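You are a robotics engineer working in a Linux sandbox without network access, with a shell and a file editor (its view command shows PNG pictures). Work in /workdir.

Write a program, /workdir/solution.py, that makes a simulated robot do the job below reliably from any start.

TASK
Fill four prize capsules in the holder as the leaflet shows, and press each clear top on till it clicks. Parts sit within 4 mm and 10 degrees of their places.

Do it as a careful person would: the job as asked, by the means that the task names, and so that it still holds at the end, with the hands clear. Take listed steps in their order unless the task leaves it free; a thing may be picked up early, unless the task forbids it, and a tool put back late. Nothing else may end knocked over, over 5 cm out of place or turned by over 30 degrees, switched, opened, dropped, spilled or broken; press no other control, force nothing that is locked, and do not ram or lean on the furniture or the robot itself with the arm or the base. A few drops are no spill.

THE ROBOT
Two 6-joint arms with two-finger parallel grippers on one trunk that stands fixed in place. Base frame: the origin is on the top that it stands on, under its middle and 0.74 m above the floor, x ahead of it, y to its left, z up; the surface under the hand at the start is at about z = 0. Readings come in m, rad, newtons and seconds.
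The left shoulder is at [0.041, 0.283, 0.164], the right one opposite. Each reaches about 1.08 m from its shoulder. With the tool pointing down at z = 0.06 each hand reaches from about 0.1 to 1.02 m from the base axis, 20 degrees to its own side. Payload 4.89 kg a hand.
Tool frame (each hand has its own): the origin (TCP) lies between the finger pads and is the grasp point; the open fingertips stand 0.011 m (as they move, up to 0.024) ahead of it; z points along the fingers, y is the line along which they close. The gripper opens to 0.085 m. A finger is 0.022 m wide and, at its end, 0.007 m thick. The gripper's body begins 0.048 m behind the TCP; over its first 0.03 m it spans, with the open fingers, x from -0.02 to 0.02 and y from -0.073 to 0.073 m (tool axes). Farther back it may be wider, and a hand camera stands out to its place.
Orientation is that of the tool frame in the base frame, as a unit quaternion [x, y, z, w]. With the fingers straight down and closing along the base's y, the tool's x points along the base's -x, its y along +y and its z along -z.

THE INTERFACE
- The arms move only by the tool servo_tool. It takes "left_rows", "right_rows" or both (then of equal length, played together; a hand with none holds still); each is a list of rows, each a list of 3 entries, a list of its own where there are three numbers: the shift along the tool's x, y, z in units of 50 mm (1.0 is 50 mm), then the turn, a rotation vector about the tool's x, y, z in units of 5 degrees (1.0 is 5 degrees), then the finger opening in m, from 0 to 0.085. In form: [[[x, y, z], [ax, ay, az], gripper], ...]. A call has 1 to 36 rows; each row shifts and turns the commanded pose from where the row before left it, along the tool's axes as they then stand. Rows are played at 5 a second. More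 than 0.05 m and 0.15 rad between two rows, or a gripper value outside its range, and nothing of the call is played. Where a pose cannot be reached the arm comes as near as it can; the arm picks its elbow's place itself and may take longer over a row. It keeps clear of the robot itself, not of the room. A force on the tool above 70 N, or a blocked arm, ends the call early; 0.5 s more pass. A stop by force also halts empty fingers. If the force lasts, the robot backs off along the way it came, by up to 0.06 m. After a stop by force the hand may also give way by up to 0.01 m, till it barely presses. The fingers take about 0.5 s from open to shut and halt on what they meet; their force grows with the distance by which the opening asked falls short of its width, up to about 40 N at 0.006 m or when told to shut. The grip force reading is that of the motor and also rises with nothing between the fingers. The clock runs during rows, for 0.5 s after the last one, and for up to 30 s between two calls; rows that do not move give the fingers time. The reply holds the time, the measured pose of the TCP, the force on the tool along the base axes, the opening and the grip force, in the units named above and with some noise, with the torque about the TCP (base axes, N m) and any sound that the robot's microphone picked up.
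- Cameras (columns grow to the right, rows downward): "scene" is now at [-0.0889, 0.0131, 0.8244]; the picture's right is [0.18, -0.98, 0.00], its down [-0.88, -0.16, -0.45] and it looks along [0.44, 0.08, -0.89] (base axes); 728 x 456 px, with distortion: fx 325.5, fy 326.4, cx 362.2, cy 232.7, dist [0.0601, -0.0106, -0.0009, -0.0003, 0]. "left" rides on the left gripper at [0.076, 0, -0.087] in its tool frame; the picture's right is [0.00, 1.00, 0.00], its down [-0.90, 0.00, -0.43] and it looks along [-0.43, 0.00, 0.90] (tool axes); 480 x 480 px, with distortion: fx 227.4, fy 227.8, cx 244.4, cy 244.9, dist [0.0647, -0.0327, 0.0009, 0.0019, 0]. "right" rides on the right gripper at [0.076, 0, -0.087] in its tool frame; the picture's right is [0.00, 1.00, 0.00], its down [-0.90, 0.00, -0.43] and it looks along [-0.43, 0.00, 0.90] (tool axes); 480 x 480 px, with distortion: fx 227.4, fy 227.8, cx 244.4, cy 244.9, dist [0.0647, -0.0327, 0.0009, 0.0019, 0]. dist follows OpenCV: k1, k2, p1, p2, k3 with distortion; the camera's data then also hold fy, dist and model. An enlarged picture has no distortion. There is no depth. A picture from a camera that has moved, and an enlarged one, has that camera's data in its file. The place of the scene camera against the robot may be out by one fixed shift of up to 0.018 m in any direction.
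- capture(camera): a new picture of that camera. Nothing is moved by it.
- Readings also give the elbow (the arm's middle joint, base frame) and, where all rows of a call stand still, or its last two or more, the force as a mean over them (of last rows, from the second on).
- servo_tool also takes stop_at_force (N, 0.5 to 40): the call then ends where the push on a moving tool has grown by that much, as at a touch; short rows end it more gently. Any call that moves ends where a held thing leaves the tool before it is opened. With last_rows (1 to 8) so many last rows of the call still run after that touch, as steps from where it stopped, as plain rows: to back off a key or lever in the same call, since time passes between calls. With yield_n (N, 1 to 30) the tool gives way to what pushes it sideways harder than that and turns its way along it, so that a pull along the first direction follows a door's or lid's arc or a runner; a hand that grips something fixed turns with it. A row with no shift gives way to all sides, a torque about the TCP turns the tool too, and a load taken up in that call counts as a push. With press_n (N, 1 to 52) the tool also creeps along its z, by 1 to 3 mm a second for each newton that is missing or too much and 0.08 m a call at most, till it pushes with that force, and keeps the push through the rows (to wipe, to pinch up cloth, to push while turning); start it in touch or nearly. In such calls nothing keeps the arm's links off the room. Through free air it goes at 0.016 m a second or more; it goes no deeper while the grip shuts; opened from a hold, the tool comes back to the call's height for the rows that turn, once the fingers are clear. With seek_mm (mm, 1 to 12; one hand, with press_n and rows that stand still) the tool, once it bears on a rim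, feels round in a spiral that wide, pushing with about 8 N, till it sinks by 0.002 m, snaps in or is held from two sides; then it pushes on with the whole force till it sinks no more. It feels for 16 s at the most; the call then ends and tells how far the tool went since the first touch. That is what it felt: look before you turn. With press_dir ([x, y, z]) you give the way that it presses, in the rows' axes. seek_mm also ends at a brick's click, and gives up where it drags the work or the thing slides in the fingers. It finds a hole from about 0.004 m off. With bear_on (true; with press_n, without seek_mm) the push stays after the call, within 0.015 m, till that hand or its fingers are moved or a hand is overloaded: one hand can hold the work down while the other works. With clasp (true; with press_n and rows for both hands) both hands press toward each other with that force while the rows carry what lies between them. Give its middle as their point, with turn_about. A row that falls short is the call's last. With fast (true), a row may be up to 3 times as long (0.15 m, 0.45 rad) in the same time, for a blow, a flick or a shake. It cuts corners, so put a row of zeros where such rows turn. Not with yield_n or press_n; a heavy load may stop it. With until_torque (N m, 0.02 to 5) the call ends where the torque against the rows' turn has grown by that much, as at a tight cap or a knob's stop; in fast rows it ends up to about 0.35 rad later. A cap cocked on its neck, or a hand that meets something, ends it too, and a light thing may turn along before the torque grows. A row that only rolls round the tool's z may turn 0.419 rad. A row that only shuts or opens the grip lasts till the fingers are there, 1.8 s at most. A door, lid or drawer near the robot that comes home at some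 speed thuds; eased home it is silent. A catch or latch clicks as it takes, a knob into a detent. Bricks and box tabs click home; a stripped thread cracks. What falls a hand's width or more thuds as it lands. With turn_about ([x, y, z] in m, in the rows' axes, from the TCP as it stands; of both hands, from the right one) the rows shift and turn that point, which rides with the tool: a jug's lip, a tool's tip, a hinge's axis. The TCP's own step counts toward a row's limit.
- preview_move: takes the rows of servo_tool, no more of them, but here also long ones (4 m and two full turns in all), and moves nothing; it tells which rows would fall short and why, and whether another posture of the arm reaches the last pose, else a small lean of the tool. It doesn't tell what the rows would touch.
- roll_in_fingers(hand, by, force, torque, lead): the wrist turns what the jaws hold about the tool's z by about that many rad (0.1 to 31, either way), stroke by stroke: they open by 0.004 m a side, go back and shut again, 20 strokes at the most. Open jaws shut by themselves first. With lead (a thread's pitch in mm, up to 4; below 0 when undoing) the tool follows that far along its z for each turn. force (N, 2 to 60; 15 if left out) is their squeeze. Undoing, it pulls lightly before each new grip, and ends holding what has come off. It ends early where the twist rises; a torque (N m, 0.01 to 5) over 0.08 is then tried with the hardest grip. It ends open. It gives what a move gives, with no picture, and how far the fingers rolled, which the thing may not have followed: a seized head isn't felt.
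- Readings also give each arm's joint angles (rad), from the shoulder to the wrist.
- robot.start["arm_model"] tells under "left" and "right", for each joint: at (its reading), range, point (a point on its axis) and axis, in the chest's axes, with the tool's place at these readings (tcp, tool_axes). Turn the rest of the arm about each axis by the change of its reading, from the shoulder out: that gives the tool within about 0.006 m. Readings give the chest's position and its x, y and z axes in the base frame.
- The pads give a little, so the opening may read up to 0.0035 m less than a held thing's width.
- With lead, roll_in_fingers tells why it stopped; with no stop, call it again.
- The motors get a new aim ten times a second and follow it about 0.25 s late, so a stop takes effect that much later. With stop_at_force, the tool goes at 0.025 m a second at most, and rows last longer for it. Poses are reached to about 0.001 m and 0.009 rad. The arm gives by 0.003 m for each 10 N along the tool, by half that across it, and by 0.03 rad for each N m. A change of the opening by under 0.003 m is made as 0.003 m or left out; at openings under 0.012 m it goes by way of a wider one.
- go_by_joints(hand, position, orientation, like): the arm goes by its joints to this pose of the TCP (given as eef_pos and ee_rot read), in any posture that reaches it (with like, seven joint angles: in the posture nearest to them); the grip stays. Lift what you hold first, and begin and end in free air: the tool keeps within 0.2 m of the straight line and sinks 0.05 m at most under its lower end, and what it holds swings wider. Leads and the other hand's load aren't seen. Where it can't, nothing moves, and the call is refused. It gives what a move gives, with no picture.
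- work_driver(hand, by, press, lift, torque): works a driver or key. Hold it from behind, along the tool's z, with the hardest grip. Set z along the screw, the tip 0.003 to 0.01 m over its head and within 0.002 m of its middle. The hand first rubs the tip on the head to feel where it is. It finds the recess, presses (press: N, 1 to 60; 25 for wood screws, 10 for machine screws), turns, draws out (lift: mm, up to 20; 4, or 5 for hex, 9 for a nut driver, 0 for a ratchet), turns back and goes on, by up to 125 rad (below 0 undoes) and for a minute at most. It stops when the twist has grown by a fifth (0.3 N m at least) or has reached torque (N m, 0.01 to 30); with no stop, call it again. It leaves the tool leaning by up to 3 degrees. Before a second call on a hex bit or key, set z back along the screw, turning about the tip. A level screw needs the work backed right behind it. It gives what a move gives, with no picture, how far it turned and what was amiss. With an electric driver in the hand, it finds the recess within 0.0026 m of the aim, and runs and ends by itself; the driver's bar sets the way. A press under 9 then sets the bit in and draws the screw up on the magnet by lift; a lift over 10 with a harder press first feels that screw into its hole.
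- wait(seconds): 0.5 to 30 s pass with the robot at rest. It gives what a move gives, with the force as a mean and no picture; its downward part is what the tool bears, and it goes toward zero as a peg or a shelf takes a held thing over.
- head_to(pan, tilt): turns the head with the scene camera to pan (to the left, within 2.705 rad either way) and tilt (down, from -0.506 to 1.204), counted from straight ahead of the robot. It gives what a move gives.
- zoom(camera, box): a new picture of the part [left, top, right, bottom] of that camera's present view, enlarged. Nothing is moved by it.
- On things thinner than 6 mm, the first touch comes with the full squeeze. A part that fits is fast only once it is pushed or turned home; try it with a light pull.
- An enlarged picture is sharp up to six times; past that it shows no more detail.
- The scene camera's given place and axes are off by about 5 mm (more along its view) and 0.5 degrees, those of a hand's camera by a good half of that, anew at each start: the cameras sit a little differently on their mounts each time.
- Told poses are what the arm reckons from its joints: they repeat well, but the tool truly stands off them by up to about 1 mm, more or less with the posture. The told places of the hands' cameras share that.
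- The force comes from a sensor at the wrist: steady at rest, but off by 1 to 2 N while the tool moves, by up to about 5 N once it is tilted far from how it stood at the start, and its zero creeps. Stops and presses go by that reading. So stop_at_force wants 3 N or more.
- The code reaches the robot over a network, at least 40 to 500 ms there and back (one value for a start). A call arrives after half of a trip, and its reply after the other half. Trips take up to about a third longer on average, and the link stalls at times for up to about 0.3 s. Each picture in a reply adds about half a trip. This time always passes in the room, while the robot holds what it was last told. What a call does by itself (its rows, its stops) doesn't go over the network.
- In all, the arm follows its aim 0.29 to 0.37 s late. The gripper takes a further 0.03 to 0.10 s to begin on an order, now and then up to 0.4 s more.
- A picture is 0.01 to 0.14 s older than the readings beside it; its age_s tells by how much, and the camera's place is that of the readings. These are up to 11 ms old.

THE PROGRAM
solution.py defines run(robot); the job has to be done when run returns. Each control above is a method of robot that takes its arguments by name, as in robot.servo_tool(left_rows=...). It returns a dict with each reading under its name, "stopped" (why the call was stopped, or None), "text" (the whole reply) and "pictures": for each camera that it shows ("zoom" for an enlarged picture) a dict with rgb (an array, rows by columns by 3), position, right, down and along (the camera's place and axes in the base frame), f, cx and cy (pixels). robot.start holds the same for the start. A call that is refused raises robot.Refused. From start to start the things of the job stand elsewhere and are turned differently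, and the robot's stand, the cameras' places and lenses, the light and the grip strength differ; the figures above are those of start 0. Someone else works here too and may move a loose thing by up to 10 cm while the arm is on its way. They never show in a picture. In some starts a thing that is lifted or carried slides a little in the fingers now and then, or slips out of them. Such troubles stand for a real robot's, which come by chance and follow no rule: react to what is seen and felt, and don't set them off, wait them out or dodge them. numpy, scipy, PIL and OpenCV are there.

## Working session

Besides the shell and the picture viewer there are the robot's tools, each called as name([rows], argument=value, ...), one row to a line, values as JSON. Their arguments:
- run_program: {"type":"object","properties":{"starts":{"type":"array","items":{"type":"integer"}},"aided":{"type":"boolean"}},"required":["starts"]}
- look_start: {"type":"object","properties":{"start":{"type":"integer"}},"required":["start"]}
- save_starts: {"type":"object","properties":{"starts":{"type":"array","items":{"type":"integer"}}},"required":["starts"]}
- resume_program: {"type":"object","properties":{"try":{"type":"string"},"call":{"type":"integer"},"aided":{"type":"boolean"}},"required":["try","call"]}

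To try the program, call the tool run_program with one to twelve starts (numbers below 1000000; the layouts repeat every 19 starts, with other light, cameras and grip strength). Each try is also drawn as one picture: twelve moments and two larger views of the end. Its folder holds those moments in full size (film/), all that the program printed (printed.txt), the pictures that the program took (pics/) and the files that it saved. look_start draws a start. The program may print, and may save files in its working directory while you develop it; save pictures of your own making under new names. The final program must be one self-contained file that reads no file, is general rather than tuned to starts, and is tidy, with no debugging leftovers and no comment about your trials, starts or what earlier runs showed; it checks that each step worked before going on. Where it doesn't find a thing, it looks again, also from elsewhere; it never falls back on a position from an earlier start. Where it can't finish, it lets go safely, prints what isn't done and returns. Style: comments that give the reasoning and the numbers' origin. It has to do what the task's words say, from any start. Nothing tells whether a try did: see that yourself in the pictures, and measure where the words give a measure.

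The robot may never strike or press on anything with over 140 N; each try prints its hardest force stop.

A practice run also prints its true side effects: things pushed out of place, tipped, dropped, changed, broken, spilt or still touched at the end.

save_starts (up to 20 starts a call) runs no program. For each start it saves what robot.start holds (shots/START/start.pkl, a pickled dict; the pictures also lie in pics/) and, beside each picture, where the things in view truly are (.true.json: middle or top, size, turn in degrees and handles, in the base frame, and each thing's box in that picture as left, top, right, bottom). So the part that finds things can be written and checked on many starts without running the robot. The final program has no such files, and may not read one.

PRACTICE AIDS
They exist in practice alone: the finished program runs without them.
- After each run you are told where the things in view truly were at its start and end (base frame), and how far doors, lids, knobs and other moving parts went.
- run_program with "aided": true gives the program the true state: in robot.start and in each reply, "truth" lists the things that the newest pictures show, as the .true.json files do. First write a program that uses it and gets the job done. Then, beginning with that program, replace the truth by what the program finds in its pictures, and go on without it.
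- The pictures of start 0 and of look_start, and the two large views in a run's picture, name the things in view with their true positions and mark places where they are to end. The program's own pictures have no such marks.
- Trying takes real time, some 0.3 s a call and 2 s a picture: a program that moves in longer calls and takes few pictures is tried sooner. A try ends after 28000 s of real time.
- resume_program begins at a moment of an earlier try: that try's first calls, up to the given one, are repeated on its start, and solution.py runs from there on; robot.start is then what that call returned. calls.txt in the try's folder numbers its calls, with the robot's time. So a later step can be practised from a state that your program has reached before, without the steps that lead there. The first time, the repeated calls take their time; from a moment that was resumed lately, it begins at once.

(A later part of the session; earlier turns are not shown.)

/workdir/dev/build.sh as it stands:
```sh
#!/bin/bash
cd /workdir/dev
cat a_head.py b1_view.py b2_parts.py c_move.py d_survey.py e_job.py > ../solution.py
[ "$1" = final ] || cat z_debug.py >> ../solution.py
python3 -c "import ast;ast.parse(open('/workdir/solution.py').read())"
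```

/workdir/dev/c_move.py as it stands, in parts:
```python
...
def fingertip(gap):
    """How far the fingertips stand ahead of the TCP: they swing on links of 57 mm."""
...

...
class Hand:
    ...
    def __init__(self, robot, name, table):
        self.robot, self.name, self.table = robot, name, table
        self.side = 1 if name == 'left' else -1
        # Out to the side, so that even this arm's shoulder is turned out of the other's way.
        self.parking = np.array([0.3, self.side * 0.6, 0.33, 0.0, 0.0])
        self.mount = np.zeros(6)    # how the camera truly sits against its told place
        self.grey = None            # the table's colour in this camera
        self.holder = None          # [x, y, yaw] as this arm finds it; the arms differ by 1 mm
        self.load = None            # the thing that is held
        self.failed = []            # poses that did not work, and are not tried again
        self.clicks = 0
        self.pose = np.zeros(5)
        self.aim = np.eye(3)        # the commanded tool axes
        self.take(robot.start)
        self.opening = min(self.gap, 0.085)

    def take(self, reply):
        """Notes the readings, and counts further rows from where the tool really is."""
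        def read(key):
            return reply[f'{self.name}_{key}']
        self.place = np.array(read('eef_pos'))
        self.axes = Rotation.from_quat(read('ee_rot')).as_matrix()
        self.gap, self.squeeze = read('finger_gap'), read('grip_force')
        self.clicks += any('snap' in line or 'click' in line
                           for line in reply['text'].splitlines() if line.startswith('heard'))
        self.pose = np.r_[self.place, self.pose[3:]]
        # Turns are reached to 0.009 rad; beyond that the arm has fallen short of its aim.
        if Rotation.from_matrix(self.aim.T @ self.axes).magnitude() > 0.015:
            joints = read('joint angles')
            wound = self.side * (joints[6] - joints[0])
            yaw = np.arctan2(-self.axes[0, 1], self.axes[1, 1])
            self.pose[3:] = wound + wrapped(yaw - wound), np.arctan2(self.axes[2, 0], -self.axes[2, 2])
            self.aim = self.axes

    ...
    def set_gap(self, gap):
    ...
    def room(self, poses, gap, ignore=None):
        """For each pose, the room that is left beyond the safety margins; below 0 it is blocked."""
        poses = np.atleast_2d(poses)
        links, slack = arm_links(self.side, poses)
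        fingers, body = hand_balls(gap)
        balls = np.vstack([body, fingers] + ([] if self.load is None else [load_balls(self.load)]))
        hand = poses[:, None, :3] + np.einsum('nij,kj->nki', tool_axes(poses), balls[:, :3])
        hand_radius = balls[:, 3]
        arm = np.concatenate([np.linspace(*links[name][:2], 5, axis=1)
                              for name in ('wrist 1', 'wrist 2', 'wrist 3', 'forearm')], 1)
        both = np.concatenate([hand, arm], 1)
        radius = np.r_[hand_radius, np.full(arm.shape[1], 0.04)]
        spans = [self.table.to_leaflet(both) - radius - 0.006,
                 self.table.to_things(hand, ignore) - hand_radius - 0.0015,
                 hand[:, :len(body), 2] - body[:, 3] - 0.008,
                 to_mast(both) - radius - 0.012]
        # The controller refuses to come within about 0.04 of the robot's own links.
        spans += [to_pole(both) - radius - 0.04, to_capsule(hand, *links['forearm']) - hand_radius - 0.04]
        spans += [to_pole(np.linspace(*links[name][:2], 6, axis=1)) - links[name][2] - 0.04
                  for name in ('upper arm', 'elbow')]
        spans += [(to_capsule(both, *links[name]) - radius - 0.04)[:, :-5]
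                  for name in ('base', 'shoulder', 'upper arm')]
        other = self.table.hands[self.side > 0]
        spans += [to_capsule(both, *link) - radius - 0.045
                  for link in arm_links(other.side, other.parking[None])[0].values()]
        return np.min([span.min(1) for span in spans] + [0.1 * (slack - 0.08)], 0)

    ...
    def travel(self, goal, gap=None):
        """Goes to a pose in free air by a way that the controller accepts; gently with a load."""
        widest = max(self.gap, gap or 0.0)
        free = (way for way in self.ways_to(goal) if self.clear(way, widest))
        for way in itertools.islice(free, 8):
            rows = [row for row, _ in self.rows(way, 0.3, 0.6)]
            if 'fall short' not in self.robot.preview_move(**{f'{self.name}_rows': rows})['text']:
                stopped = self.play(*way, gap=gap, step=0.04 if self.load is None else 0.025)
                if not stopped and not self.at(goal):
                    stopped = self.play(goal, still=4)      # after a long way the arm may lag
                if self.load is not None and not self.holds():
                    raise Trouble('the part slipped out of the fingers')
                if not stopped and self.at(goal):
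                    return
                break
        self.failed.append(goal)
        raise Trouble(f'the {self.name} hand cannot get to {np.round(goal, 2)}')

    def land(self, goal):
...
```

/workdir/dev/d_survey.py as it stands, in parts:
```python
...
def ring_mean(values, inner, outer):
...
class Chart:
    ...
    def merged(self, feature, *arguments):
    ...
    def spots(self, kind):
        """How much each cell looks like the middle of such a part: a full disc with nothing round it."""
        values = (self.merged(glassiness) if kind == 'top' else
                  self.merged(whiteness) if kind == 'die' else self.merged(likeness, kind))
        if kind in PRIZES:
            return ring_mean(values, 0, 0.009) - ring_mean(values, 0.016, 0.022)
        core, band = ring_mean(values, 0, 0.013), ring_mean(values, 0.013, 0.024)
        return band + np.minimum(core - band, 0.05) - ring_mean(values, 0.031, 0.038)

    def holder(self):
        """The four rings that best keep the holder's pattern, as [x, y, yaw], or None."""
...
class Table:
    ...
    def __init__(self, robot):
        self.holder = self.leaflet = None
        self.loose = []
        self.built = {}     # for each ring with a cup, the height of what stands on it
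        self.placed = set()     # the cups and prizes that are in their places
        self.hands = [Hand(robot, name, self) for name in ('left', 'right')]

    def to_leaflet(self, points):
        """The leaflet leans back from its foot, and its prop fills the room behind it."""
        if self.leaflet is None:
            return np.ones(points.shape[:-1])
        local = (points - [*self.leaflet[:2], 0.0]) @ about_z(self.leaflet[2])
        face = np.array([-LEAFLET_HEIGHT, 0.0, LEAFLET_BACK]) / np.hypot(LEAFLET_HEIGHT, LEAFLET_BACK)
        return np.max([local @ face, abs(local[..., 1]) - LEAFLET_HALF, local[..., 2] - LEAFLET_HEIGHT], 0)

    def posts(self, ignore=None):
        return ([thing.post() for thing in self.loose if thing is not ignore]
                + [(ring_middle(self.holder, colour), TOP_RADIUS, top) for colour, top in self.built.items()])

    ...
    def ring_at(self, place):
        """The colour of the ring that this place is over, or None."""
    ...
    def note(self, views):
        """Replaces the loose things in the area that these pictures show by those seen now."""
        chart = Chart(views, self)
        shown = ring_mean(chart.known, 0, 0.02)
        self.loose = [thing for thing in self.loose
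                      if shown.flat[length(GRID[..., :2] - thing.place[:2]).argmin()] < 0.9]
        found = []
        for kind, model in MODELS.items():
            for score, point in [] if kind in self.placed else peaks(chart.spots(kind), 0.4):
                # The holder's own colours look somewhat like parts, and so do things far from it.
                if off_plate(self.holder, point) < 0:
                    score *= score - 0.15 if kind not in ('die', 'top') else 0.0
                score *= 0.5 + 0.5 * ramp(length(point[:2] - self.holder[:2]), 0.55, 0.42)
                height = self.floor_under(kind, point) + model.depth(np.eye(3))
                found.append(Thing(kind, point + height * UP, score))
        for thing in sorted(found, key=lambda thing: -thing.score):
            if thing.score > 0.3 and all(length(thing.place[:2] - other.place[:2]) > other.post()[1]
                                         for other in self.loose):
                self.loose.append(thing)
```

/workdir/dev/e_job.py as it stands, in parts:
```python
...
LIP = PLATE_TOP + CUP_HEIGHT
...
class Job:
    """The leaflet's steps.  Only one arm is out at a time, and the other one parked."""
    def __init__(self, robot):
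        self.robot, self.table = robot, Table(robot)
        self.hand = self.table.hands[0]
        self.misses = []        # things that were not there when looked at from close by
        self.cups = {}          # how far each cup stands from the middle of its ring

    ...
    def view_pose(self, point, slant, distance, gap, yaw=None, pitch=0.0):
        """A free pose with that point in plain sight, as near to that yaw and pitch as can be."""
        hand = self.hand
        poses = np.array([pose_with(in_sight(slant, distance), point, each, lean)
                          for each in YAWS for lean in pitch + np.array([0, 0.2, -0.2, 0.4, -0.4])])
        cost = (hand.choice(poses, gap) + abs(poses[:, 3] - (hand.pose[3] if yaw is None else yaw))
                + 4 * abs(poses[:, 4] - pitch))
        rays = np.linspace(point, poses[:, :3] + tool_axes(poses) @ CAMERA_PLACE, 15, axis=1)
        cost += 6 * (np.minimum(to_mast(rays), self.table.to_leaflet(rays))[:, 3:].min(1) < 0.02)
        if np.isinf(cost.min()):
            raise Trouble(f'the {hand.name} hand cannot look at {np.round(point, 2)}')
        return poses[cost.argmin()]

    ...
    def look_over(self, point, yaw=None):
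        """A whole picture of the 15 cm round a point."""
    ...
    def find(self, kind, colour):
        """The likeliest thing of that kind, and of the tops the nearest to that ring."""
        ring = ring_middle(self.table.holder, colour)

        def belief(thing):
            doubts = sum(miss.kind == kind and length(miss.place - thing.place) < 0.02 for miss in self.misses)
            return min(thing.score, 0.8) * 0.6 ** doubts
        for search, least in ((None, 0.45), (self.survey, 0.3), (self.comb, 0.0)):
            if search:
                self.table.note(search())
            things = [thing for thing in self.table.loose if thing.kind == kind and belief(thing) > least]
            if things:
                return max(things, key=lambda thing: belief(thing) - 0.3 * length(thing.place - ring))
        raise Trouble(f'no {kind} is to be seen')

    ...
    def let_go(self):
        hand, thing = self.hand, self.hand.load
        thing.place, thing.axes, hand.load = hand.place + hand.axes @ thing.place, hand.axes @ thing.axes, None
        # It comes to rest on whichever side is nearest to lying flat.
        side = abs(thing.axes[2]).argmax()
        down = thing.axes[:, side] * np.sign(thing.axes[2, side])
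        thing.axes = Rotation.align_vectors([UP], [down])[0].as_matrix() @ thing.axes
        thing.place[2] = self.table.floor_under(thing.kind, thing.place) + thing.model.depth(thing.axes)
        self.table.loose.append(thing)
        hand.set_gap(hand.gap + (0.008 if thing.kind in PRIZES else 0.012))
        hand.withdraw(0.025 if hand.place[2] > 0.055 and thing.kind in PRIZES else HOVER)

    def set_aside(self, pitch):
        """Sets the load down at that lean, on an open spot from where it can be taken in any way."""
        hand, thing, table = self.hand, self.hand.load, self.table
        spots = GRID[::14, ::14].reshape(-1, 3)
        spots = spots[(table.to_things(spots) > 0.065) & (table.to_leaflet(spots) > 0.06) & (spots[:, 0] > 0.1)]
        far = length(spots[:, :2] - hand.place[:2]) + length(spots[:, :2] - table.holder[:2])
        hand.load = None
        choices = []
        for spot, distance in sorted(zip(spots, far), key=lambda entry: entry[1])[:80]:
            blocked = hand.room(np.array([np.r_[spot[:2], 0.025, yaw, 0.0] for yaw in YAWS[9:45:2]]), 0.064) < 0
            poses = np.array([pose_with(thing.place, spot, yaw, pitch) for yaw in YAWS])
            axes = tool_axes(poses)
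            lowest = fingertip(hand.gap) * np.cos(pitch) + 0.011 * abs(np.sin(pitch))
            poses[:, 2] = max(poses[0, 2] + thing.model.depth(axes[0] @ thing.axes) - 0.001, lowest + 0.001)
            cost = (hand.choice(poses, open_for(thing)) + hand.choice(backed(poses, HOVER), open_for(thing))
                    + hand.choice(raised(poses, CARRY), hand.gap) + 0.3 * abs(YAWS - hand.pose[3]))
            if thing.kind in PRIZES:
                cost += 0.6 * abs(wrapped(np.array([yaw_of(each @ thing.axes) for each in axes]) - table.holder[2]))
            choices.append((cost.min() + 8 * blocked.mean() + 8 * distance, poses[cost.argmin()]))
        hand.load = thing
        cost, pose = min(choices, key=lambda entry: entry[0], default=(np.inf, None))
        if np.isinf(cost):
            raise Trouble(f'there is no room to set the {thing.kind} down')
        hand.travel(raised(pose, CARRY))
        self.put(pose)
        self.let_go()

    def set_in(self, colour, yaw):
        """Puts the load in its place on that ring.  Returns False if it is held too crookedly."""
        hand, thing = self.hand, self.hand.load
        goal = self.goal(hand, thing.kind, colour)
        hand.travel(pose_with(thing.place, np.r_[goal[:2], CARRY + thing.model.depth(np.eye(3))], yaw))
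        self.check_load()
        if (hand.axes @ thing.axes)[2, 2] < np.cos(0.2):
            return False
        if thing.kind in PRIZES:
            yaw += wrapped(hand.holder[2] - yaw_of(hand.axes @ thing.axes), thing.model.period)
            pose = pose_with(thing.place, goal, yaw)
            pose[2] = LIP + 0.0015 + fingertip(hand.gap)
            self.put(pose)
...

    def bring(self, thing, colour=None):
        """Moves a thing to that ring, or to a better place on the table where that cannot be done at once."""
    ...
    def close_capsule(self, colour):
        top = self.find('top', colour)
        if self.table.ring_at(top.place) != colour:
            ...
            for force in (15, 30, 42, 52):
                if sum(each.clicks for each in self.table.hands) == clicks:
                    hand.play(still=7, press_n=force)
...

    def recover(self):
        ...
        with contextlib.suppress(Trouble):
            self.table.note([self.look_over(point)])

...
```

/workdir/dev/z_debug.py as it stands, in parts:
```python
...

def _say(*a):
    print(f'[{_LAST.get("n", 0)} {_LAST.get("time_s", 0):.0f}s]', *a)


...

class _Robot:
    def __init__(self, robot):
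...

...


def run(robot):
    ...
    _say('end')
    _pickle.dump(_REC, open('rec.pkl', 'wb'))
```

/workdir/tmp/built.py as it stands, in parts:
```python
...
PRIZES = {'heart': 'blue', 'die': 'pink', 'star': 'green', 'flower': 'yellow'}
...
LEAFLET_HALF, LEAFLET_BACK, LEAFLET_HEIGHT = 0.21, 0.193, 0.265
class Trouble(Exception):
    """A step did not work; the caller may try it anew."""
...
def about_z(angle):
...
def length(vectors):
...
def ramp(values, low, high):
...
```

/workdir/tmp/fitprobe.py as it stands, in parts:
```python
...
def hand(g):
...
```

```bash
cd /workdir; python3 - <<'E'
import re
p='dev/d_survey.py'; s=open(p).read()
a=s.index('    def to_leaflet('); b=s.index('    def posts(')
s=s[:a]+'''    def to_fixtures(self, points):
        """The distance to what bounds the work place.

        The leaflet leans back from its foot, and its prop reaches nearly to the wall.  Low
        things of other jobs stand along that wall, and from 0.55 m to either side.
        """
        if self.leaflet is None:
            return np.ones(points.shape[:-1])
        shifted = points - [*self.leaflet[:2], 0.0]
        local = shifted @ about_z(self.leaflet[2])
        face = np.array([-LEAFLET_HEIGHT, 0.0, LEAFLET_BACK]) / np.hypot(LEAFLET_HEIGHT, LEAFLET_BACK)
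        leaflet = np.max([local @ face, abs(local[..., 1]) - LEAFLET_HALF, local[..., 2] - LEAFLET_HEIGHT], 0)
        return np.min([leaflet, LEAFLET_BACK - shifted[..., 0],
                       np.maximum(0.09 - shifted[..., 0], points[..., 2] - 0.07),
                       np.maximum(0.53 - abs(points[..., 1] - self.holder[1]), points[..., 2] - 0.13)], 0)

'''+s[b:]
s=s.replace("""        values = (self.merged(glassiness) if kind == 'top' else
                  self.merged(whiteness) if kind == 'die' else self.merged(likeness, kind))
        if kind in PRIZES:
""","""        if kind == 'die':       # what is hidden may be white too, as the leaflet is
            values = self.merged(whiteness)
            return ring_mean(values, 0, 0.009) - ring_mean(values + 1 - self.known, 0.016, 0.022)
        values = self.merged(glassiness) if kind == 'top' else self.merged(likeness, kind)
        if kind in PRIZES:
""")
s=s.replace("""                # The holder's own colours look somewhat like parts, and so do things far from it.
""","""                # The holder's own colours look somewhat like parts.
""")
s=s.replace("""                score *= 0.5 + 0.5 * ramp(length(point[:2] - self.holder[:2]), 0.55, 0.42)
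""","""                score *= ramp(self.to_fixtures(point), 0.0, 0.012)
""")
s=s.replace('to_leaflet','to_fixtures')
open(p,'w').write(s)
p='dev/c_move.py'; s=open(p).read(); s=s.replace('to_leaflet','to_fixtures')
s=s.replace("""        self.failed.append(goal)
        raise Trouble(f'the {self.name} hand cannot get to {np.round(goal, 2)}')
""","""        self.failed.append(goal)
        raise Trouble(f'the {self.name} hand cannot get to {np.round(goal, 2)}')
""")
open(p,'w').write(s)
p='dev/e_job.py'; s=open(p).read(); s=s.replace('to_leaflet','to_fixtures')
s=s.replace("""        self.cups = {}          # how""","""        self.scene = None       # where the part in work was last known to be
        self.cups = {}          # how""")
s=s.replace("""                return max(things, key=lambda thing: belief(thing) - 0.3 * length(thing.place - ring))
""","""                thing = max(things, key=lambda thing: belief(thing) - 0.3 * length(thing.place - ring))
                self.scene = thing.place
                return thing
""")
s=s.replace("""        hand.load = None
        point = hand.place
""","""        if hand.load is not None:
            self.scene, hand.load = hand.place, None
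""")
s=s.replace("self.look_over(point)])","self.look_over(self.scene)])")
s=s.replace("""        self.table.loose.append(thing)
        hand.set_gap(""","""        self.table.loose.append(thing)
        self.scene = thing.place
        hand.set_gap(""")
s=s.replace("pose[2] = LIP + 0.0015 + fingertip(hand.gap)","pose[2] = LIP + 0.0008 + fingertip(hand.gap)")
a=s.index("        top = self.find('top', colour)"); b=s.index("        hand = self.hand\n        apex =")
s=s[:a]+"""        top, clicks = self.find('top', colour), self.table.clicks
        if self.table.ring_at(top.place) != colour:
            self.bring(top, colour)
            if self.table.ring_at(top.place) != colour:
                return False
"""+s[b:]
s=s.replace("sum(each.clicks for each in self.table.hands)","self.table.clicks")
open(p,'w').write(s)
p='dev/c_move.py'; s=open(p).read()
s=s.replace("        self.clicks = 0\n","").replace("""        self.clicks += any('snap' in line or 'click' in line
                           for line""","""        self.table.clicks += any('snap' in line or 'click' in line
                                 for line""")
open(p,'w').write(s)
p='dev/d_survey.py'; s=open(p).read()
s=s.replace("        self.hands = [Hand","        self.clicks = 0         # how many have been heard\n        self.hands = [Hand")
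open(p,'w').write(s)
p='dev/z_debug.py'; s=open(p).read()
s=s.replace("class _Robot:",'''_fill = Job.fill_cup


def _fill_on(self, kind):
    try:
        return _fill(self, kind)
    except Trouble as trouble:
        if 'tumbled in' not in str(trouble) and 'will not stay' not in str(trouble):
            raise
        _say('SKIP', trouble)
        self.table.loose = [t for t in self.table.loose if t.kind != kind]
        self.table.placed.add(kind)
        return True


Job.fill_cup = _fill_on


class _Robot:''')
s=s.replace("def _say(*a):\n    print(","_LOG = []\n\n\ndef print(*a):\n    _LOG.append(' '.join(map(str, a)))\n    open('log.txt', 'a').write(_LOG[-1] + '\\n')\n\n\ndef _say(*a):\n    print(")
s=s.replace("""    _pickle.dump(_REC""","""    __builtins__['print'](_LOG[-2][:200]) if isinstance(__builtins__, dict) else __builtins__.print(_LOG[-2][:200])
    _pickle.dump(_REC""")
open(p,'w').write(s)
E
grep -n "to_leaflet" dev/*.py tmp/t4.py; dev/build.sh; cat dev/mock.py | head -70; timeout 500 python3 dev/mock.py 1 3 2>&1 | tail -8
```

```text
dev/x_base.py:30:    def to_leaflet(s,P):
dev/x_exp1.py:30:    def to_leaflet(s,P):
import sys; sys.path.insert(0,'/workdir/dev')
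from off import *
from scipy.spatial.transform import Rotation as Ro
S=build('a_head.py','b1_view.py','b2_parts.py','c_move.py','d_survey.py','e_job.py')
L=pickle.load(open('/workdir/tmp/layouts.pkl','rb')); H=pickle.load(open('/workdir/tmp/holders.pkl','rb'))
class Robot:
    class Refused(Exception): pass
    def __init__(s,k):
        s.start=pickle.load(open(f'/workdir/shots/{k}/start.pkl','rb')); s.r=dict(s.start); s.n=0; s.t=0; s.log=[]
        s.holder=H[k]; s.parts=[]; cols=list(S.RINGS); s.held=None
        for a in L[k]:
            n=a['name']; y=np.radians(a['yaw']+90)
            if n=='leaflet': s.leaflet=np.r_[np.array(a['centre'][:2])-.0965*S.heading(y)[:2],y]
            elif 'capsule' in n or 'prize' in n:
                kind=cols.pop() if 'cup' in n else 'top' if 'top' in n else 'die' if 'dice' in n else n.split()[0]
                s.parts.append([kind,np.r_[a['centre'][:2],S.MODELS[kind].depth(np.eye(3))],S.about_z(y)])
    def preview_move(s,**k):
        assert len(list(k.values())[0])<=36; return {'text':''}
    def servo_tool(s,left_rows=None,right_rows=None,**k):
        n='left' if left_rows else 'right'; p=np.array(s.r[n+'_eef_pos']); R=Ro.from_quat(s.r[n+'_ee_rot']).as_matrix(); j=list(s.r[n+'_joint angles']); s.n+=1
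        for sh,tu,g in left_rows or right_rows:
            assert np.linalg.norm(sh)<=1 and np.radians(5*np.linalg.norm(tu))<=.15 and 0<=g<=.085
            p=p+R@np.array(sh)*.05; R2=R@Ro.from_rotvec(np.radians(5)*np.array(tu)).as_matrix(); s.t+=.2
            j[6]+=(1 if n=='left' else -1)*S.wrapped(np.arctan2(-R2[0,1],R2[1,1])-np.arctan2(-R[0,1],R[1,1])); R=R2
        s.t+=.8; gap=g; sq=0
        if s.held is None and 0.005<g<.0485 and g<s.r[n+'_finger_gap']:
            for a in s.parts:
                if np.linalg.norm(a[1]-p-R[:,2]*.02)<.02 and g<S.MODELS[a[0]].width: s.held=(a,(a[1]-p)@R,R.T@a[2])
        if s.held:
            a,lp,lr=s.held; a[1]=p+R@lp; a[2]=R@lr; w=S.MODELS[a[0]].width
            if g<w: gap=w; sq=17
            else:
                s.held=None; i=abs(a[2][2]).argmax(); a[2]=Ro.align_vectors([S.UP],[a[2][:,i]*np.sign(a[2][2,i])])[0].as_matrix()@a[2]
                a[1][2]=JOB.table.floor_under(a[0],a[1])+S.MODELS[a[0]].depth(a[2])
        s.r.update({n+'_eef_pos':p,n+'_ee_rot':Ro.from_matrix(R).as_quat(),n+'_finger_gap':gap,n+'_grip_force':sq,n+'_joint angles':j,'stopped':None,'text':'heard: snap' if k.get('press_n',0)>20 else ''})
        return dict(s.r)
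    def capture(s,camera): return dict(s.r,text='',pictures={camera:s.start['pictures'][camera]})
    def zoom(s,camera,box): return dict(s.r,text='',pictures={'zoom':s.start['pictures'][camera]})
class Chart:
    def __init__(s,*a): pass
    def holder(s): return RB.holder
    def leaflet(s,h): return RB.leaflet
S.Chart=Chart
def note(s,views): s.loose=[S.Thing(a[0],a[1].copy(),1.) for a in RB.parts if s.ring_at(a[1]) not in s.built]
S.Table.note=note
S.fit_holder=lambda v,h:(h,np.zeros(6),1.)
def near(kind,p): return min((a for a in RB.parts if a[0]==kind),key=lambda a:np.linalg.norm(a[1]-p))
S.measure=lambda v,k,n,f:S.Sight(near(k,n)[1].copy(),near(k,n)[2].copy(),1.)
S.measure_held=lambda v,k,p,a,t:S.measure(v,k,p,0)
S.loop_side=lambda *a:0.
S.Job.cup_offset=lambda s,v,c:np.zeros(2)
i0=S.Job.__init__
def init(s,r):
    global JOB; JOB=s; i0(s,r)
S.Job.__init__=init
p0=S.Job.pick
def pick(s,t,g): RB.log.append(f'{t.kind}:{s.hand.name[0]}'+(f'{g[4]:+.2f}' if abs(g[4])>.01 else '')); p0(s,t,g)
S.Job.pick=pick
def go(k,tweak=None):
    global RB; RB=Robot(k); t0=time.time()
    if tweak: tweak(RB)
    S.run(RB); print(k,RB.n,round(RB.t),round(time.time()-t0),' '.join(RB.log),flush=True)
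if __name__=='__main__':
    for k in map(int,sys.argv[1:]): go(k)
All four capsules are filled and closed.
1 213 466 13 green:l yellow:r blue:l pink:l heart:r die:r star:r flower:r top:r+0.20 top:r top:r top:r top:r
All four capsules are filled and closed.
3 230 512 15 green:l yellow:l blue:l-0.20 blue:l pink:l heart:r die:r star:r flower:l+0.40 flower:l top:l top:l top:r top:r
```

run_program(starts=[1,2,3,5,6,7,9,10,11,12], aided=true)

```text
start 1: the program ran to its end; ended at 587 s after 382 calls; force stops 0; side effects: none; picture: runs/021_start1/film.png
truly, at the start (base frame, m): capsule cup middle [0.408, 0.008, 0.014], turned 20.0 degrees; dice prize middle [0.252, 0.13, 0.009], turned 166.0 degrees; capsule cup middle [0.292, 0.227, 0.014], turned -166.0 degrees; heart prize middle [0.237, -0.172, 0.008], turned -74.0 degrees; capsule cup middle [0.398, -0.123, 0.014], turned -33.0 degrees; flower prize middle [0.168, -0.006, 0.008], turned 58.0 degrees; capsule cup middle [0.267, 0.071, 0.014], turned -169.0 degrees; star prize middle [0.305, -0.227, 0.008], turned -124.0 degrees; capsule top middle [0.148, 0.089, 0.014], turned 81.0 degrees; capsule top middle [0.07, -0.166, 0.014], turned 121.0 degrees; capsule top middle [0.239, -0.26, 0.014], turned -114.0 degrees; capsule top middle [0.381, -0.294, 0.014], turned 42.0 degrees; leaflet middle [0.584, -0.083, 0.133], turned -92.0 degrees; twine reel middle [0.62, -0.53, 0.03], turned -100.0 degrees; twine reel middle [0.62, 0.43, 0.03], turned 180.0 degrees
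truly, at the end (base frame, m): capsule cup middle [0.248, -0.008, 0.022], turned 50.0 degrees; dice prize middle [0.249, -0.008, 0.021], turned -90.0 degrees; capsule cup middle [0.248, -0.092, 0.022], turned -166.0 degrees; heart prize middle [0.248, -0.093, 0.02], turned -93.0 degrees; capsule cup middle [0.333, -0.008, 0.022], turned -31.0 degrees; flower prize middle [0.334, -0.009, 0.02], turned -159.0 degrees; capsule cup middle [0.332, -0.092, 0.022], turned -170.0 degrees; star prize middle [0.334, -0.091, 0.02], turned -89.0 degrees; capsule top middle [0.333, -0.008, 0.044], turned 82.0 degrees; capsule top middle [0.248, -0.092, 0.044], turned 121.0 degrees; capsule top middle [0.332, -0.092, 0.044], turned -114.0 degrees; capsule top middle [0.248, -0.008, 0.044], turned 43.0 degrees; case cover middle [0.392, 0.638, 0.058], turned -90.0 degrees; twine reel middle [0.61, 0.54, 0.03], turned -140.0 degrees; twine reel middle [0.62, -0.53, 0.03], turned -100.0 degrees; taper insert middle [0.375, 0.9, 0.008], turned -90.0 degrees
All four capsules are filled and closed.

start 2: the program ran to its end; ended at 1067 s after 625 calls; force stops 0; side effects: none; picture: runs/021_start2/film.png
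truly, at the start (base frame, m): capsule cup middle [0.216, 0.116, 0.014], turned -112.0 degrees; dice prize middle [0.053, -0.076, 0.009], turned -115.0 degrees; capsule cup middle [0.134, 0.248, 0.014], turned 101.0 degrees; heart prize middle [0.206, -0.266, 0.008], turned -17.0 degrees; capsule cup middle [0.304, 0.184, 0.014], turned 59.0 degrees; flower prize middle [0.149, 0.132, 0.008], turned 51.0 degrees; capsule cup middle [0.338, 0.331, 0.014], turned -172.0 degrees; star prize middle [0.254, -0.101, 0.008], turned 29.0 degrees; capsule top middle [0.384, -0.312, 0.014], turned 148.0 degrees; capsule top middle [0.052, -0.132, 0.014], turned -99.0 degrees; capsule top middle [0.311, -0.2, 0.014], turned 53.0 degrees; capsule top middle [0.059, -0.226, 0.014], turned -125.0 degrees; leaflet middle [0.485, 0.017, 0.133], turned -88.0 degrees; twine reel middle [0.52, 0.48, 0.03], turned 180.0 degrees; twine reel middle [0.52, -0.48, 0.03], turned -100.0 degrees; twine reel middle [0.51, 0.59, 0.03], turned -140.0 degrees
truly, at the end (base frame, m): capsule cup middle [0.148, 0.042, 0.022], turned -112.0 degrees; dice prize middle [0.148, 0.043, 0.021], turned -91.0 degrees; capsule cup middle [0.148, -0.042, 0.022], turned 21.0 degrees; heart prize middle [0.148, -0.042, 0.02], turned -89.0 degrees; capsule cup middle [0.233, 0.042, 0.022], turned 62.0 degrees; flower prize middle [0.235, 0.04, 0.02], turned -84.0 degrees; capsule cup middle [0.232, -0.042, 0.022], turned -171.0 degrees; star prize middle [0.234, -0.041, 0.02], turned -88.0 degrees; capsule top middle [0.148, 0.042, 0.044], turned 168.0 degrees; capsule top middle [0.233, 0.042, 0.044], turned -98.0 degrees; capsule top middle [0.232, -0.042, 0.044], turned 54.0 degrees; capsule top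 middle [0.148, -0.042, 0.044], turned -125.0 degrees; case cover middle [0.292, 0.688, 0.058], turned -90.0 degrees; twine reel middle [0.51, 0.59, 0.03], turned -140.0 degrees; twine reel middle [0.52, -0.48, 0.03], turned -100.0 degrees
All four capsules are filled and closed.

start 3: the program ran to its end; ended at 595 s after 377 calls; force stops 0; side effects: none; picture: runs/021_start3/film.png
truly, at the start (base frame, m): capsule cup middle [0.395, 0.407, 0.014], turned 124.0 degrees; dice prize middle [0.292, -0.045, 0.009], turned -151.0 degrees; capsule cup middle [0.135, 0.232, 0.014], turned 149.0 degrees; heart prize middle [0.431, -0.128, 0.008], turned -64.0 degrees; capsule cup middle [0.164, 0.033, 0.014], turned 13.0 degrees; flower prize middle [0.229, 0.415, 0.008], turned -4.0 degrees; capsule cup middle [0.418, 0.095, 0.014], turned -144.0 degrees; star prize middle [0.392, -0.018, 0.008], turned -9.0 degrees; capsule top middle [0.179, -0.099, 0.014], turned 154.0 degrees; capsule top middle [0.376, -0.261, 0.014], turned -129.0 degrees; capsule top middle [0.343, -0.121, 0.014], turned -174.0 degrees; capsule top middle [0.014, -0.111, 0.014], turned -171.0 degrees; leaflet middle [0.585, 0.082, 0.133], turned -89.0 degrees; twine reel middle [0.62, -0.43, 0.03], turned -100.0 degrees; twine reel middle [0.62, 0.53, 0.03], turned 180.0 degrees
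truly, at the end (base frame, m): capsule cup middle [0.247, 0.092, 0.022], turned 121.0 degrees; dice prize middle [0.248, 0.091, 0.021], turned -92.0 degrees; capsule cup middle [0.248, 0.009, 0.022], turned 149.0 degrees; heart prize middle [0.245, 0.012, 0.019], turned 1.0 degrees; capsule cup middle [0.332, 0.092, 0.022], turned -15.0 degrees; flower prize middle [0.325, 0.091, 0.023], turned -81.0 degrees; capsule cup middle [0.332, 0.008, 0.022], turned -144.0 degrees; star prize middle [0.338, 0.012, 0.021], turned -50.0 degrees; capsule top middle [0.332, 0.092, 0.044], turned 154.0 degrees; capsule top middle [0.247, 0.092, 0.044], turned -126.0 degrees; capsule top middle [0.332, 0.008, 0.044], turned -175.0 degrees; capsule top middle [0.248, 0.009, 0.044], turned 148.0 degrees; case cover middle [0.392, 0.738, 0.058], turned -90.0 degrees; twine reel middle [0.61, 0.64, 0.03], turned -140.0 degrees; twine reel middle [0.62, 0.53, 0.03], turned 180.0 degrees
All four capsules are filled and closed.

start 5: the program ran to its end; ended at 1049 s after 656 calls; force stops 0; side effects: none; picture: runs/021_start5/film.png
truly, at the start (base frame, m): capsule cup middle [0.221, 0.322, 0.014], turned 162.0 degrees; dice prize middle [0.316, 0.298, 0.009], turned 26.0 degrees; capsule cup middle [0.116, 0.025, 0.014], turned 158.0 degrees; heart prize middle [0.417, -0.049, 0.008], turned 54.0 degrees; capsule cup middle [0.434, 0.183, 0.014], turned 110.0 degrees; flower prize middle [0.319, 0.209, 0.008], turned 0.0 degrees; capsule cup middle [0.105, 0.185, 0.014], turned -38.0 degrees; star prize middle [0.347, -0.044, 0.008], turned 86.0 degrees; capsule top middle [0.296, -0.141, 0.014], turned 21.0 degrees; capsule top middle [0.246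, -0.281, 0.014], turned 178.0 degrees; capsule top middle [0.252, 0.192, 0.014], turned -105.0 degrees; capsule top middle [0.462, -0.25, 0.014], turned -139.0 degrees; leaflet middle [0.584, 0.05, 0.133], turned -90.0 degrees; twine reel middle [0.62, 0.53, 0.03], turned -180.0 degrees; twine reel middle [0.61, 0.64, 0.03], turned -140.0 degrees; twine reel middle [0.62, -0.43, 0.03], turned -100.0 degrees
truly, at the end (base frame, m): capsule cup middle [0.248, 0.092, 0.022], turned 164.0 degrees; dice prize middle [0.249, 0.092, 0.021], turned -90.0 degrees; capsule cup middle [0.248, 0.008, 0.022], turned 147.0 degrees; heart prize middle [0.248, 0.008, 0.02], turned -91.0 degrees; capsule cup middle [0.332, 0.092, 0.022], turned 110.0 degrees; flower prize middle [0.333, 0.093, 0.02], turned -19.0 degrees; capsule cup middle [0.332, 0.008, 0.022], turned -36.0 degrees; star prize middle [0.335, 0.008, 0.02], turned -89.0 degrees; capsule top middle [0.332, 0.008, 0.044], turned 21.0 degrees; capsule top middle [0.258, -0.262, 0.014], turned 178.0 degrees; capsule top middle [0.332, 0.092, 0.044], turned -105.0 degrees; capsule top middle [0.462, -0.25, 0.014], turned -139.0 degrees; case cover middle [0.392, 0.738, 0.058], turned -90.0 degrees; drip board middle [0.251, 0.76, 0.003], turned -90.0 degrees; twine reel middle [0.61, 0.64, 0.03], turned -140.0 degrees; twine reel middle [0.62, 0.53, 0.03], turned -180.0 degrees
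Stopped: it did not work in 14 attempts.  Not done: a top clicked on the blue cup; a top clicked on the pink cup.

start 6: the program ran to its end; ended at 603 s after 419 calls; force stops 0; side effects: none; picture: runs/021_start6/film.png
truly, at the start (base frame, m): capsule cup middle [0.254, 0.293, 0.014], turned -11.0 degrees; dice prize middle [0.398, -0.003, 0.009], turned -44.0 degrees; capsule cup middle [0.413, 0.13, 0.014], turned 61.0 degrees; heart prize middle [0.16, -0.271, 0.008], turned 94.0 degrees; capsule cup middle [0.462, 0.275, 0.014], turned 21.0 degrees; capsule cup middle [0.24, 0.128, 0.014], turned -10.0 degrees; star prize middle [0.453, -0.121, 0.008], turned -70.0 degrees; capsule top middle [0.379, -0.156, 0.014], turned 6.0 degrees; capsule top middle [0.223, -0.315, 0.014], turned 44.0 degrees; capsule top middle [0.402, -0.283, 0.014], turned -117.0 degrees; twine reel middle [0.62, -0.48, 0.03], turned -100.0 degrees; leaflet middle [0.586, -0.018, 0.133], turned -91.0 degrees; twine reel middle [0.62, 0.48, 0.03], turned -180.0 degrees
truly, at the end (base frame, m): capsule cup middle [0.248, 0.042, 0.022], turned -12.0 degrees; dice prize middle [0.248, 0.043, 0.021], turned -91.0 degrees; capsule cup middle [0.249, -0.041, 0.022], turned 61.0 degrees; capsule cup middle [0.332, 0.042, 0.022], turned 20.0 degrees; flower prize middle [0.333, 0.042, 0.02], turned -91.0 degrees; capsule cup middle [0.332, -0.042, 0.022], turned -10.0 degrees; capsule top middle [0.332, -0.042, 0.044], turned 7.0 degrees; capsule top middle [0.249, -0.041, 0.044], turned 44.0 degrees; capsule top middle [0.248, 0.042, 0.044], turned -119.0 degrees; capsule top middle [0.332, 0.042, 0.044], turned -21.0 degrees; case cover middle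 [0.392, 0.688, 0.058], turned -90.0 degrees; twine reel middle [0.61, 0.59, 0.03], turned -140.0 degrees
All four capsules are filled and closed.

start 7: the program ran to its end; ended at 832 s after 587 calls; force stops 1, the hardest at 70 N; side effects: none; picture: runs/021_start7/film.png
truly, at the start (base frame, m): capsule cup middle [0.378, 0.124, 0.014], turned 148.0 degrees; dice prize middle [0.159, 0.094, 0.009], turned 150.0 degrees; capsule cup middle [0.218, 0.058, 0.014], turned 102.0 degrees; heart prize middle [0.42, -0.243, 0.008], turned -51.0 degrees; capsule cup middle [0.163, -0.203, 0.014], turned 6.0 degrees; flower prize middle [0.198, -0.026, 0.008], turned 19.0 degrees; capsule cup middle [0.256, 0.276, 0.014], turned -87.0 degrees; capsule top middle [0.294, -0.287, 0.014], turned 80.0 degrees; capsule top middle [0.19, -0.291, 0.014], turned 175.0 degrees; capsule top middle [0.422, -0.003, 0.014], turned -148.0 degrees; capsule top middle [0.275, -0.422, 0.014], turned -141.0 degrees; leaflet middle [0.586, -0.156, 0.133], turned -91.0 degrees; twine reel middle [0.62, -0.58, 0.03], turned -100.0 degrees; twine reel middle [0.62, 0.38, 0.03], turned -180.0 degrees
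truly, at the end (base frame, m): capsule cup middle [0.248, -0.058, 0.022], turned 145.0 degrees; dice prize middle [0.249, -0.059, 0.021], turned -90.0 degrees; capsule cup middle [0.248, -0.142, 0.022], turned 99.0 degrees; heart prize middle [0.248, -0.141, 0.02], turned 89.0 degrees; capsule cup middle [0.332, -0.058, 0.022], turned 7.0 degrees; flower prize middle [0.334, -0.058, 0.02], turned -88.0 degrees; capsule cup middle [0.333, -0.142, 0.022], turned -88.0 degrees; star prize middle [0.333, -0.142, 0.02], turned -90.0 degrees; capsule top middle [0.333, -0.142, 0.044], turned 80.0 degrees; capsule top middle [0.248, -0.142, 0.044], turned 177.0 degrees; capsule top middle [0.332, -0.058, 0.044], turned -151.0 degrees; capsule top middle [0.248, -0.058, 0.044], turned -142.0 degrees; case cover middle [0.392, 0.588, 0.058], turned -90.0 degrees; drip board middle [0.251, 0.61, 0.003], turned -90.0 degrees; taper case middle [0.257, 0.85, 0.007], turned -90.0 degrees; taper insert middle [0.375, 0.85, 0.008], turned -90.0 degrees
All four capsules are filled and closed.

start 9: the program ran to its end; ended at 692 s after 478 calls; force stops 0; side effects: none; picture: runs/021_start9/film.png
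truly, at the start (base frame, m): capsule cup middle [0.096, 0.054, 0.014], turned -147.0 degrees; dice prize middle [0.371, -0.236, 0.009], turned -158.0 degrees; capsule cup middle [0.228, -0.158, 0.014], turned -80.0 degrees; heart prize middle [0.132, -0.108, 0.008], turned -31.0 degrees; capsule cup middle [0.31, -0.165, 0.014], turned -88.0 degrees; flower prize middle [0.39, -0.124, 0.008], turned 153.0 degrees; capsule cup middle [0.272, 0.338, 0.014], turned 42.0 degrees; star prize middle [0.159, 0.08, 0.008], turned -174.0 degrees; capsule top middle [0.172, -0.351, 0.014], turned -137.0 degrees; capsule top middle [0.29, -0.342, 0.014], turned -176.0 degrees; capsule top middle [0.368, -0.321, 0.014], turned -161.0 degrees; capsule top middle [0.081, -0.21, 0.014], turned -9.0 degrees; leaflet middle [0.534, -0.021, 0.133], turned -90.0 degrees; twine reel middle [0.57, -0.53, 0.03], turned -100.0 degrees; twine reel middle [0.57, 0.43, 0.03], turned 180.0 degrees
truly, at the end (base frame, m): capsule cup middle [0.198, -0.009, 0.022], turned -147.0 degrees; dice prize middle [0.198, -0.008, 0.021], turned -90.0 degrees; capsule cup middle [0.198, -0.092, 0.022], turned -80.0 degrees; heart prize middle [0.199, -0.093, 0.02], turned -87.0 degrees; capsule cup middle [0.283, -0.008, 0.022], turned -90.0 degrees; flower prize middle [0.284, -0.008, 0.02], turned -92.0 degrees; capsule cup middle [0.283, -0.093, 0.022], turned 30.0 degrees; star prize middle [0.284, -0.092, 0.02], turned -91.0 degrees; capsule top middle [0.198, -0.092, 0.044], turned -128.0 degrees; capsule top middle [0.198, -0.009, 0.044], turned -166.0 degrees; capsule top middle [0.283, -0.008, 0.044], turned -161.0 degrees; capsule top middle [0.283, -0.093, 0.044], turned -78.0 degrees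; case cover middle [0.342, 0.638, 0.058], turned -90.0 degrees; twine reel middle [0.57, -0.53, 0.03], turned -100.0 degrees; twine reel middle [0.57, 0.43, 0.03], turned 180.0 degrees; taper insert middle [0.325, 0.9, 0.008], turned -90.0 degrees
All four capsules are filled and closed.

start 10: the program ran to its end; ended at 545 s after 367 calls; force stops 0; side effects: none; picture: runs/021_start10/film.png
truly, at the start (base frame, m): capsule cup middle [0.196, 0.06, 0.014], turned 178.0 degrees; dice prize middle [0.184, 0.187, 0.009], turned 4.0 degrees; capsule cup middle [0.394, -0.153, 0.014], turned 163.0 degrees; heart prize middle [0.318, -0.26, 0.008], turned 104.0 degrees; capsule cup middle [0.292, 0.243, 0.014], turned -7.0 degrees; flower prize middle [0.087, 0.213, 0.008], turned -26.0 degrees; capsule cup middle [0.322, 0.136, 0.014], turned -41.0 degrees; star prize middle [0.261, -0.272, 0.008], turned 31.0 degrees; capsule top middle [0.132, -0.146, 0.014], turned -171.0 degrees; capsule top middle [0.296, -0.408, 0.014], turned 158.0 degrees; capsule top middle [0.414, -0.022, 0.014], turned -69.0 degrees; capsule top middle [0.463, -0.345, 0.014], turned 80.0 degrees; leaflet middle [0.584, -0.074, 0.133], turned -88.0 degrees; twine reel middle [0.62, -0.53, 0.03], turned -100.0 degrees
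truly, at the end (base frame, m): capsule cup middle [0.248, -0.008, 0.022], turned 178.0 degrees; dice prize middle [0.249, -0.007, 0.021], turned -90.0 degrees; capsule cup middle [0.248, -0.092, 0.022], turned 163.0 degrees; heart prize middle [0.248, -0.091, 0.02], turned -91.0 degrees; capsule cup middle [0.332, -0.008, 0.022], turned -8.0 degrees; flower prize middle [0.336, -0.013, 0.021], turned -105.0 degrees; capsule cup middle [0.332, -0.092, 0.022], turned -40.0 degrees; star prize middle [0.332, -0.092, 0.02], turned -90.0 degrees; capsule top middle [0.332, -0.008, 0.044], turned -170.0 degrees; capsule top middle [0.248, -0.092, 0.044], turned 158.0 degrees; capsule top middle [0.332, -0.092, 0.044], turned -69.0 degrees; capsule top middle [0.248, -0.008, 0.044], turned 79.0 degrees; case cover middle [0.392, 0.638, 0.058], turned -90.0 degrees; twine reel middle [0.61, 0.54, 0.03], turned -140.0 degrees; taper case middle [0.257, 0.9, 0.007], turned -90.0 degrees; twine reel middle [0.62, -0.53, 0.03], turned -100.0 degrees
All four capsules are filled and closed.

start 11: the program ran to its end; ended at 706 s after 474 calls; force stops 0; side effects: none; picture: runs/021_start11/film.png
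truly, at the start (base frame, m): capsule cup middle [0.307, 0.253, 0.014], turned -103.0 degrees; dice prize middle [0.423, 0.107, 0.009], turned -139.0 degrees; heart prize middle [0.43, 0.0, 0.008], turned -42.0 degrees; capsule cup middle [0.413, 0.388, 0.014], turned 30.0 degrees; flower prize middle [0.406, 0.258, 0.008], turned 28.0 degrees; capsule cup middle [0.398, 0.167, 0.014], turned 2.0 degrees; star prize middle [0.202, 0.243, 0.008], turned 28.0 degrees; capsule top middle [0.344, -0.178, 0.014], turned -138.0 degrees; capsule top middle [0.507, -0.101, 0.014], turned 80.0 degrees; capsule top middle [0.086, 0.078, 0.014], turned -80.0 degrees; capsule top middle [0.281, -0.058, 0.014], turned 84.0 degrees; leaflet middle [0.577, 0.189, 0.133], turned -92.0 degrees; twine reel middle [0.62, 0.58, 0.03], turned 180.0 degrees; twine reel middle [0.62, -0.38, 0.03], turned -100.0 degrees; twine reel middle [0.61, 0.69, 0.03], turned -140.0 degrees
truly, at the end (base frame, m): capsule cup middle [0.248, 0.142, 0.022], turned -103.0 degrees; dice prize middle [0.249, 0.142, 0.021], turned -90.0 degrees; capsule cup middle [0.248, 0.058, 0.022], turned -138.0 degrees; heart prize middle [0.25, 0.057, 0.02], turned -91.0 degrees; capsule cup middle [0.333, 0.142, 0.022], turned 62.0 degrees; flower prize middle [0.334, 0.142, 0.02], turned -94.0 degrees; capsule cup middle [0.332, 0.058, 0.022], turned 1.0 degrees; star prize middle [0.334, 0.057, 0.02], turned -92.0 degrees; capsule top middle [0.248, 0.058, 0.044], turned -138.0 degrees; capsule top middle [0.248, 0.142, 0.044], turned 80.0 degrees; capsule top middle [0.333, 0.142, 0.044], turned -87.0 degrees; capsule top middle [0.332, 0.058, 0.044], turned 84.0 degrees; case cover middle [0.392, 0.788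, 0.058], turned -90.0 degrees; drip board middle [0.251, 0.81, 0.003], turned -90.0 degrees; twine reel middle [0.62, 0.58, 0.03], turned 180.0 degrees; large flower middle [0.19, -0.89, 0.018], turned -39.0 degrees
All four capsules are filled and closed.

start 12: the program ran to its end; ended at 569 s after 351 calls; force stops 0; side effects: none; picture: runs/021_start12/film.png
truly, at the start (base frame, m): capsule cup middle [0.116, 0.097, 0.014], turned -71.0 degrees; dice prize middle [0.387, 0.122, 0.009], turned 38.0 degrees; capsule cup middle [0.176, 0.007, 0.014], turned -52.0 degrees; heart prize middle [0.081, -0.213, 0.008], turned 100.0 degrees; capsule cup middle [0.282, 0.228, 0.014], turned 51.0 degrees; flower prize middle [0.308, 0.399, 0.008], turned -68.0 degrees; capsule cup middle [0.4, 0.038, 0.014], turned 5.0 degrees; star prize middle [0.123, -0.118, 0.008], turned 72.0 degrees; capsule top middle [0.348, -0.159, 0.014], turned 128.0 degrees; capsule top middle [0.367, -0.383, 0.014], turned -94.0 degrees; capsule top middle [0.234, 0.128, 0.014], turned -53.0 degrees; capsule top middle [0.349, -0.268, 0.014], turned -35.0 degrees; leaflet middle [0.586, -0.012, 0.133], turned -89.0 degrees; twine reel middle [0.62, -0.48, 0.03], turned -100.0 degrees
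truly, at the end (base frame, m): capsule cup middle [0.248, 0.042, 0.022], turned -71.0 degrees; dice prize middle [0.248, 0.042, 0.021], turned -90.0 degrees; capsule cup middle [0.248, -0.042, 0.022], turned -52.0 degrees; heart prize middle [0.25, -0.04, 0.019], turned 135.0 degrees; capsule cup middle [0.332, 0.042, 0.022], turned 51.0 degrees; flower prize middle [0.33, 0.046, 0.023], turned -70.0 degrees; capsule cup middle [0.332, -0.042, 0.022], turned -6.0 degrees; star prize middle [0.33, -0.038, 0.021], turned -125.0 degrees; capsule top middle [0.332, -0.042, 0.044], turned 128.0 degrees; capsule top middle [0.248, 0.042, 0.044], turned -94.0 degrees; capsule top middle [0.332, 0.042, 0.044], turned -52.0 degrees; capsule top middle [0.248, -0.042, 0.044], turned -35.0 degrees; case cover middle [0.392, 0.688, 0.058], turned -90.0 degrees; drip board middle [0.251, 0.71, 0.003], turned -90.0 degrees; twine reel middle [0.61, 0.59, 0.03], turned -140.0 degrees
All four capsules are filled and closed.
```

```bash
cd /workdir; cat > tmp/s1.py <<'E'
# summary of a batch: troubles, first look after each drop
import sys,glob,re
for run in sorted(glob.glob(f'/workdir/runs/{sys.argv[1]}_*'),key=lambda r:int(r.split('start')[1])):
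    L=open(run+'/log.txt').read().splitlines(); print('==',run.split('/')[-1],L[-1])
    out=[];last=None
    for i,l in enumerate(L):
        m=re.match(r'\[(\d+) \d+s\] pick (\w+)',l)
        if m: last=m.group(2); seen=0
        m=re.match(r'\[(\d+) \d+s\]  lie (heart|star|flower|die) . \[.*?, .*?, (.*?)\] q (\S+) .*tilt (\S+)',l)
        if m and float(m.group(3))>0.017 and m.group(2)==last:
            if not seen: out.append([m.group(2),m.group(1),'q'+m.group(4),m.group(5),0])
            seen=1
        if 'nudge' in l and out: out[-1][-1]+=1
    print('  drops:',' | '.join(' '.join(map(str,o)) for o in out))
    prev=None;c=0
    for i,l in enumerate(L):
        if not l.startswith('[') and not l.startswith('All') or 'SKIP' in l or 'limit' in l and 'servo' in l:
            n=next((x.split()[0][1:] for x in L[i::-1] if x.startswith('[')),'')
            if l!=prev: print('  ',n,l[:150])
            prev=l
E
python3 tmp/s1.py 021
```

```text
== 021_start1 [382 587s] end
  drops: heart 159 q0.91 0/0 1 | die 194 q0.90 0/0 1 | star 224 q0.89 0/0 1 | flower 260 q0.82 0/0 1
== 021_start2 [625 1067s] end
  drops: heart 199 q0.91 0/0 1 | die 415 q0.87 0/0 1 | star 445 q0.87 0/0 1 | flower 478 q0.74 0/0 3
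   277 die: the die is not where it was seen
   356 die: the part slipped out of the fingers
== 021_start3 [377 595s] end
  drops: heart 178 q0.68 90/90 0 | die 201 q0.91 0/0 1 | star 236 q0.95 90/69 0 | flower 277 q0.75 180/90 0
   178 [178 282s] SKIP the heart lies tumbled in its cup
   236 [236 362s] SKIP the star lies tumbled in its cup
   277 [277 425s] SKIP the flower lies tumbled in its cup
== 021_start5 [656 1048s] end
  drops: heart 228 q0.90 0/0 1 | die 263 q0.89 0/0 1 | star 293 q0.82 0/39 2 | flower 339 q0.82 0/0 1
   169 pink: the fingers met something on their way to the pink
   421 blue: the top is not where it was seen
   543 blue: the right hand cannot get to [-0.12 -0.05  0.06  1.57 -0.8 ]
   579 blue: the top is not where it was seen
   653 Stopped: it did not work in 14 attempts.  Not done: a top clicked on the blue cup; a top clicked on the pink cup.
== 021_start6 [419 603s] end
  drops: heart 192 q0.88 0/0 1 | die 225 q0.90 0/0 0 | star 248 q0.95 90/90 0 | flower 294 q0.78 0/0 1
   248 [248 347s] SKIP the star lies tumbled in its cup
== 021_start7 [587 832s] end
  drops: heart 320 q0.92 0/180 2 | die 377 q0.90 0/0 0 | star 416 q0.85 0/0 1 | flower 449 q0.72 0/0 1
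   259 heart: the part slipped out of the fingers
   276 [276 388s]   servo {} stopped in row 2 (right hand): the force on the tool passed its limit at 70 N (the reading [0.2002, -0.2163, 0.0353] [-0.2, 0.9,
   276 heart: the heart slipped out of the fingers
   354 die: the part slipped out of the fingers
== 021_start9 [478 692s] end
  drops: heart 204 q0.91 0/0 1 | die 239 q0.91 0/0 1 | star 269 q0.87 0/34 3 | flower 326 q0.70 0/0 0
   178 heart: the heart is not where it was seen
== 021_start10 [367 545s] end
  drops: heart 159 q0.84 0/0 1 | die 192 q0.90 0/0 0 | star 215 q0.85 0/0 0 | flower 253 q0.90 90/90 0
   253 [253 370s] SKIP the flower lies tumbled in its cup
== 021_start11 [474 706s] end
  drops: heart 182 q0.92 0/0 1 | die 231 q0.85 0/0 1 | star 280 q0.69 0/0 1 | flower 344 q0.74 0/0 1
   83 yellow: the yellow slipped out of the fingers
   301 flower: the part slipped out of the fingers
== 021_start12 [351 568s] end
  drops: heart 178 q0.80 90/90 0 | die 201 q0.89 0/0 0 | star 224 q0.79 90/90 0 | flower 253 q0.91 90/90 0
   178 [178 290s] SKIP the heart lies tumbled in its cup
   224 [224 358s] SKIP the star lies tumbled in its cup
   253 [253 402s] SKIP the flower lies tumbled in its cup
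```

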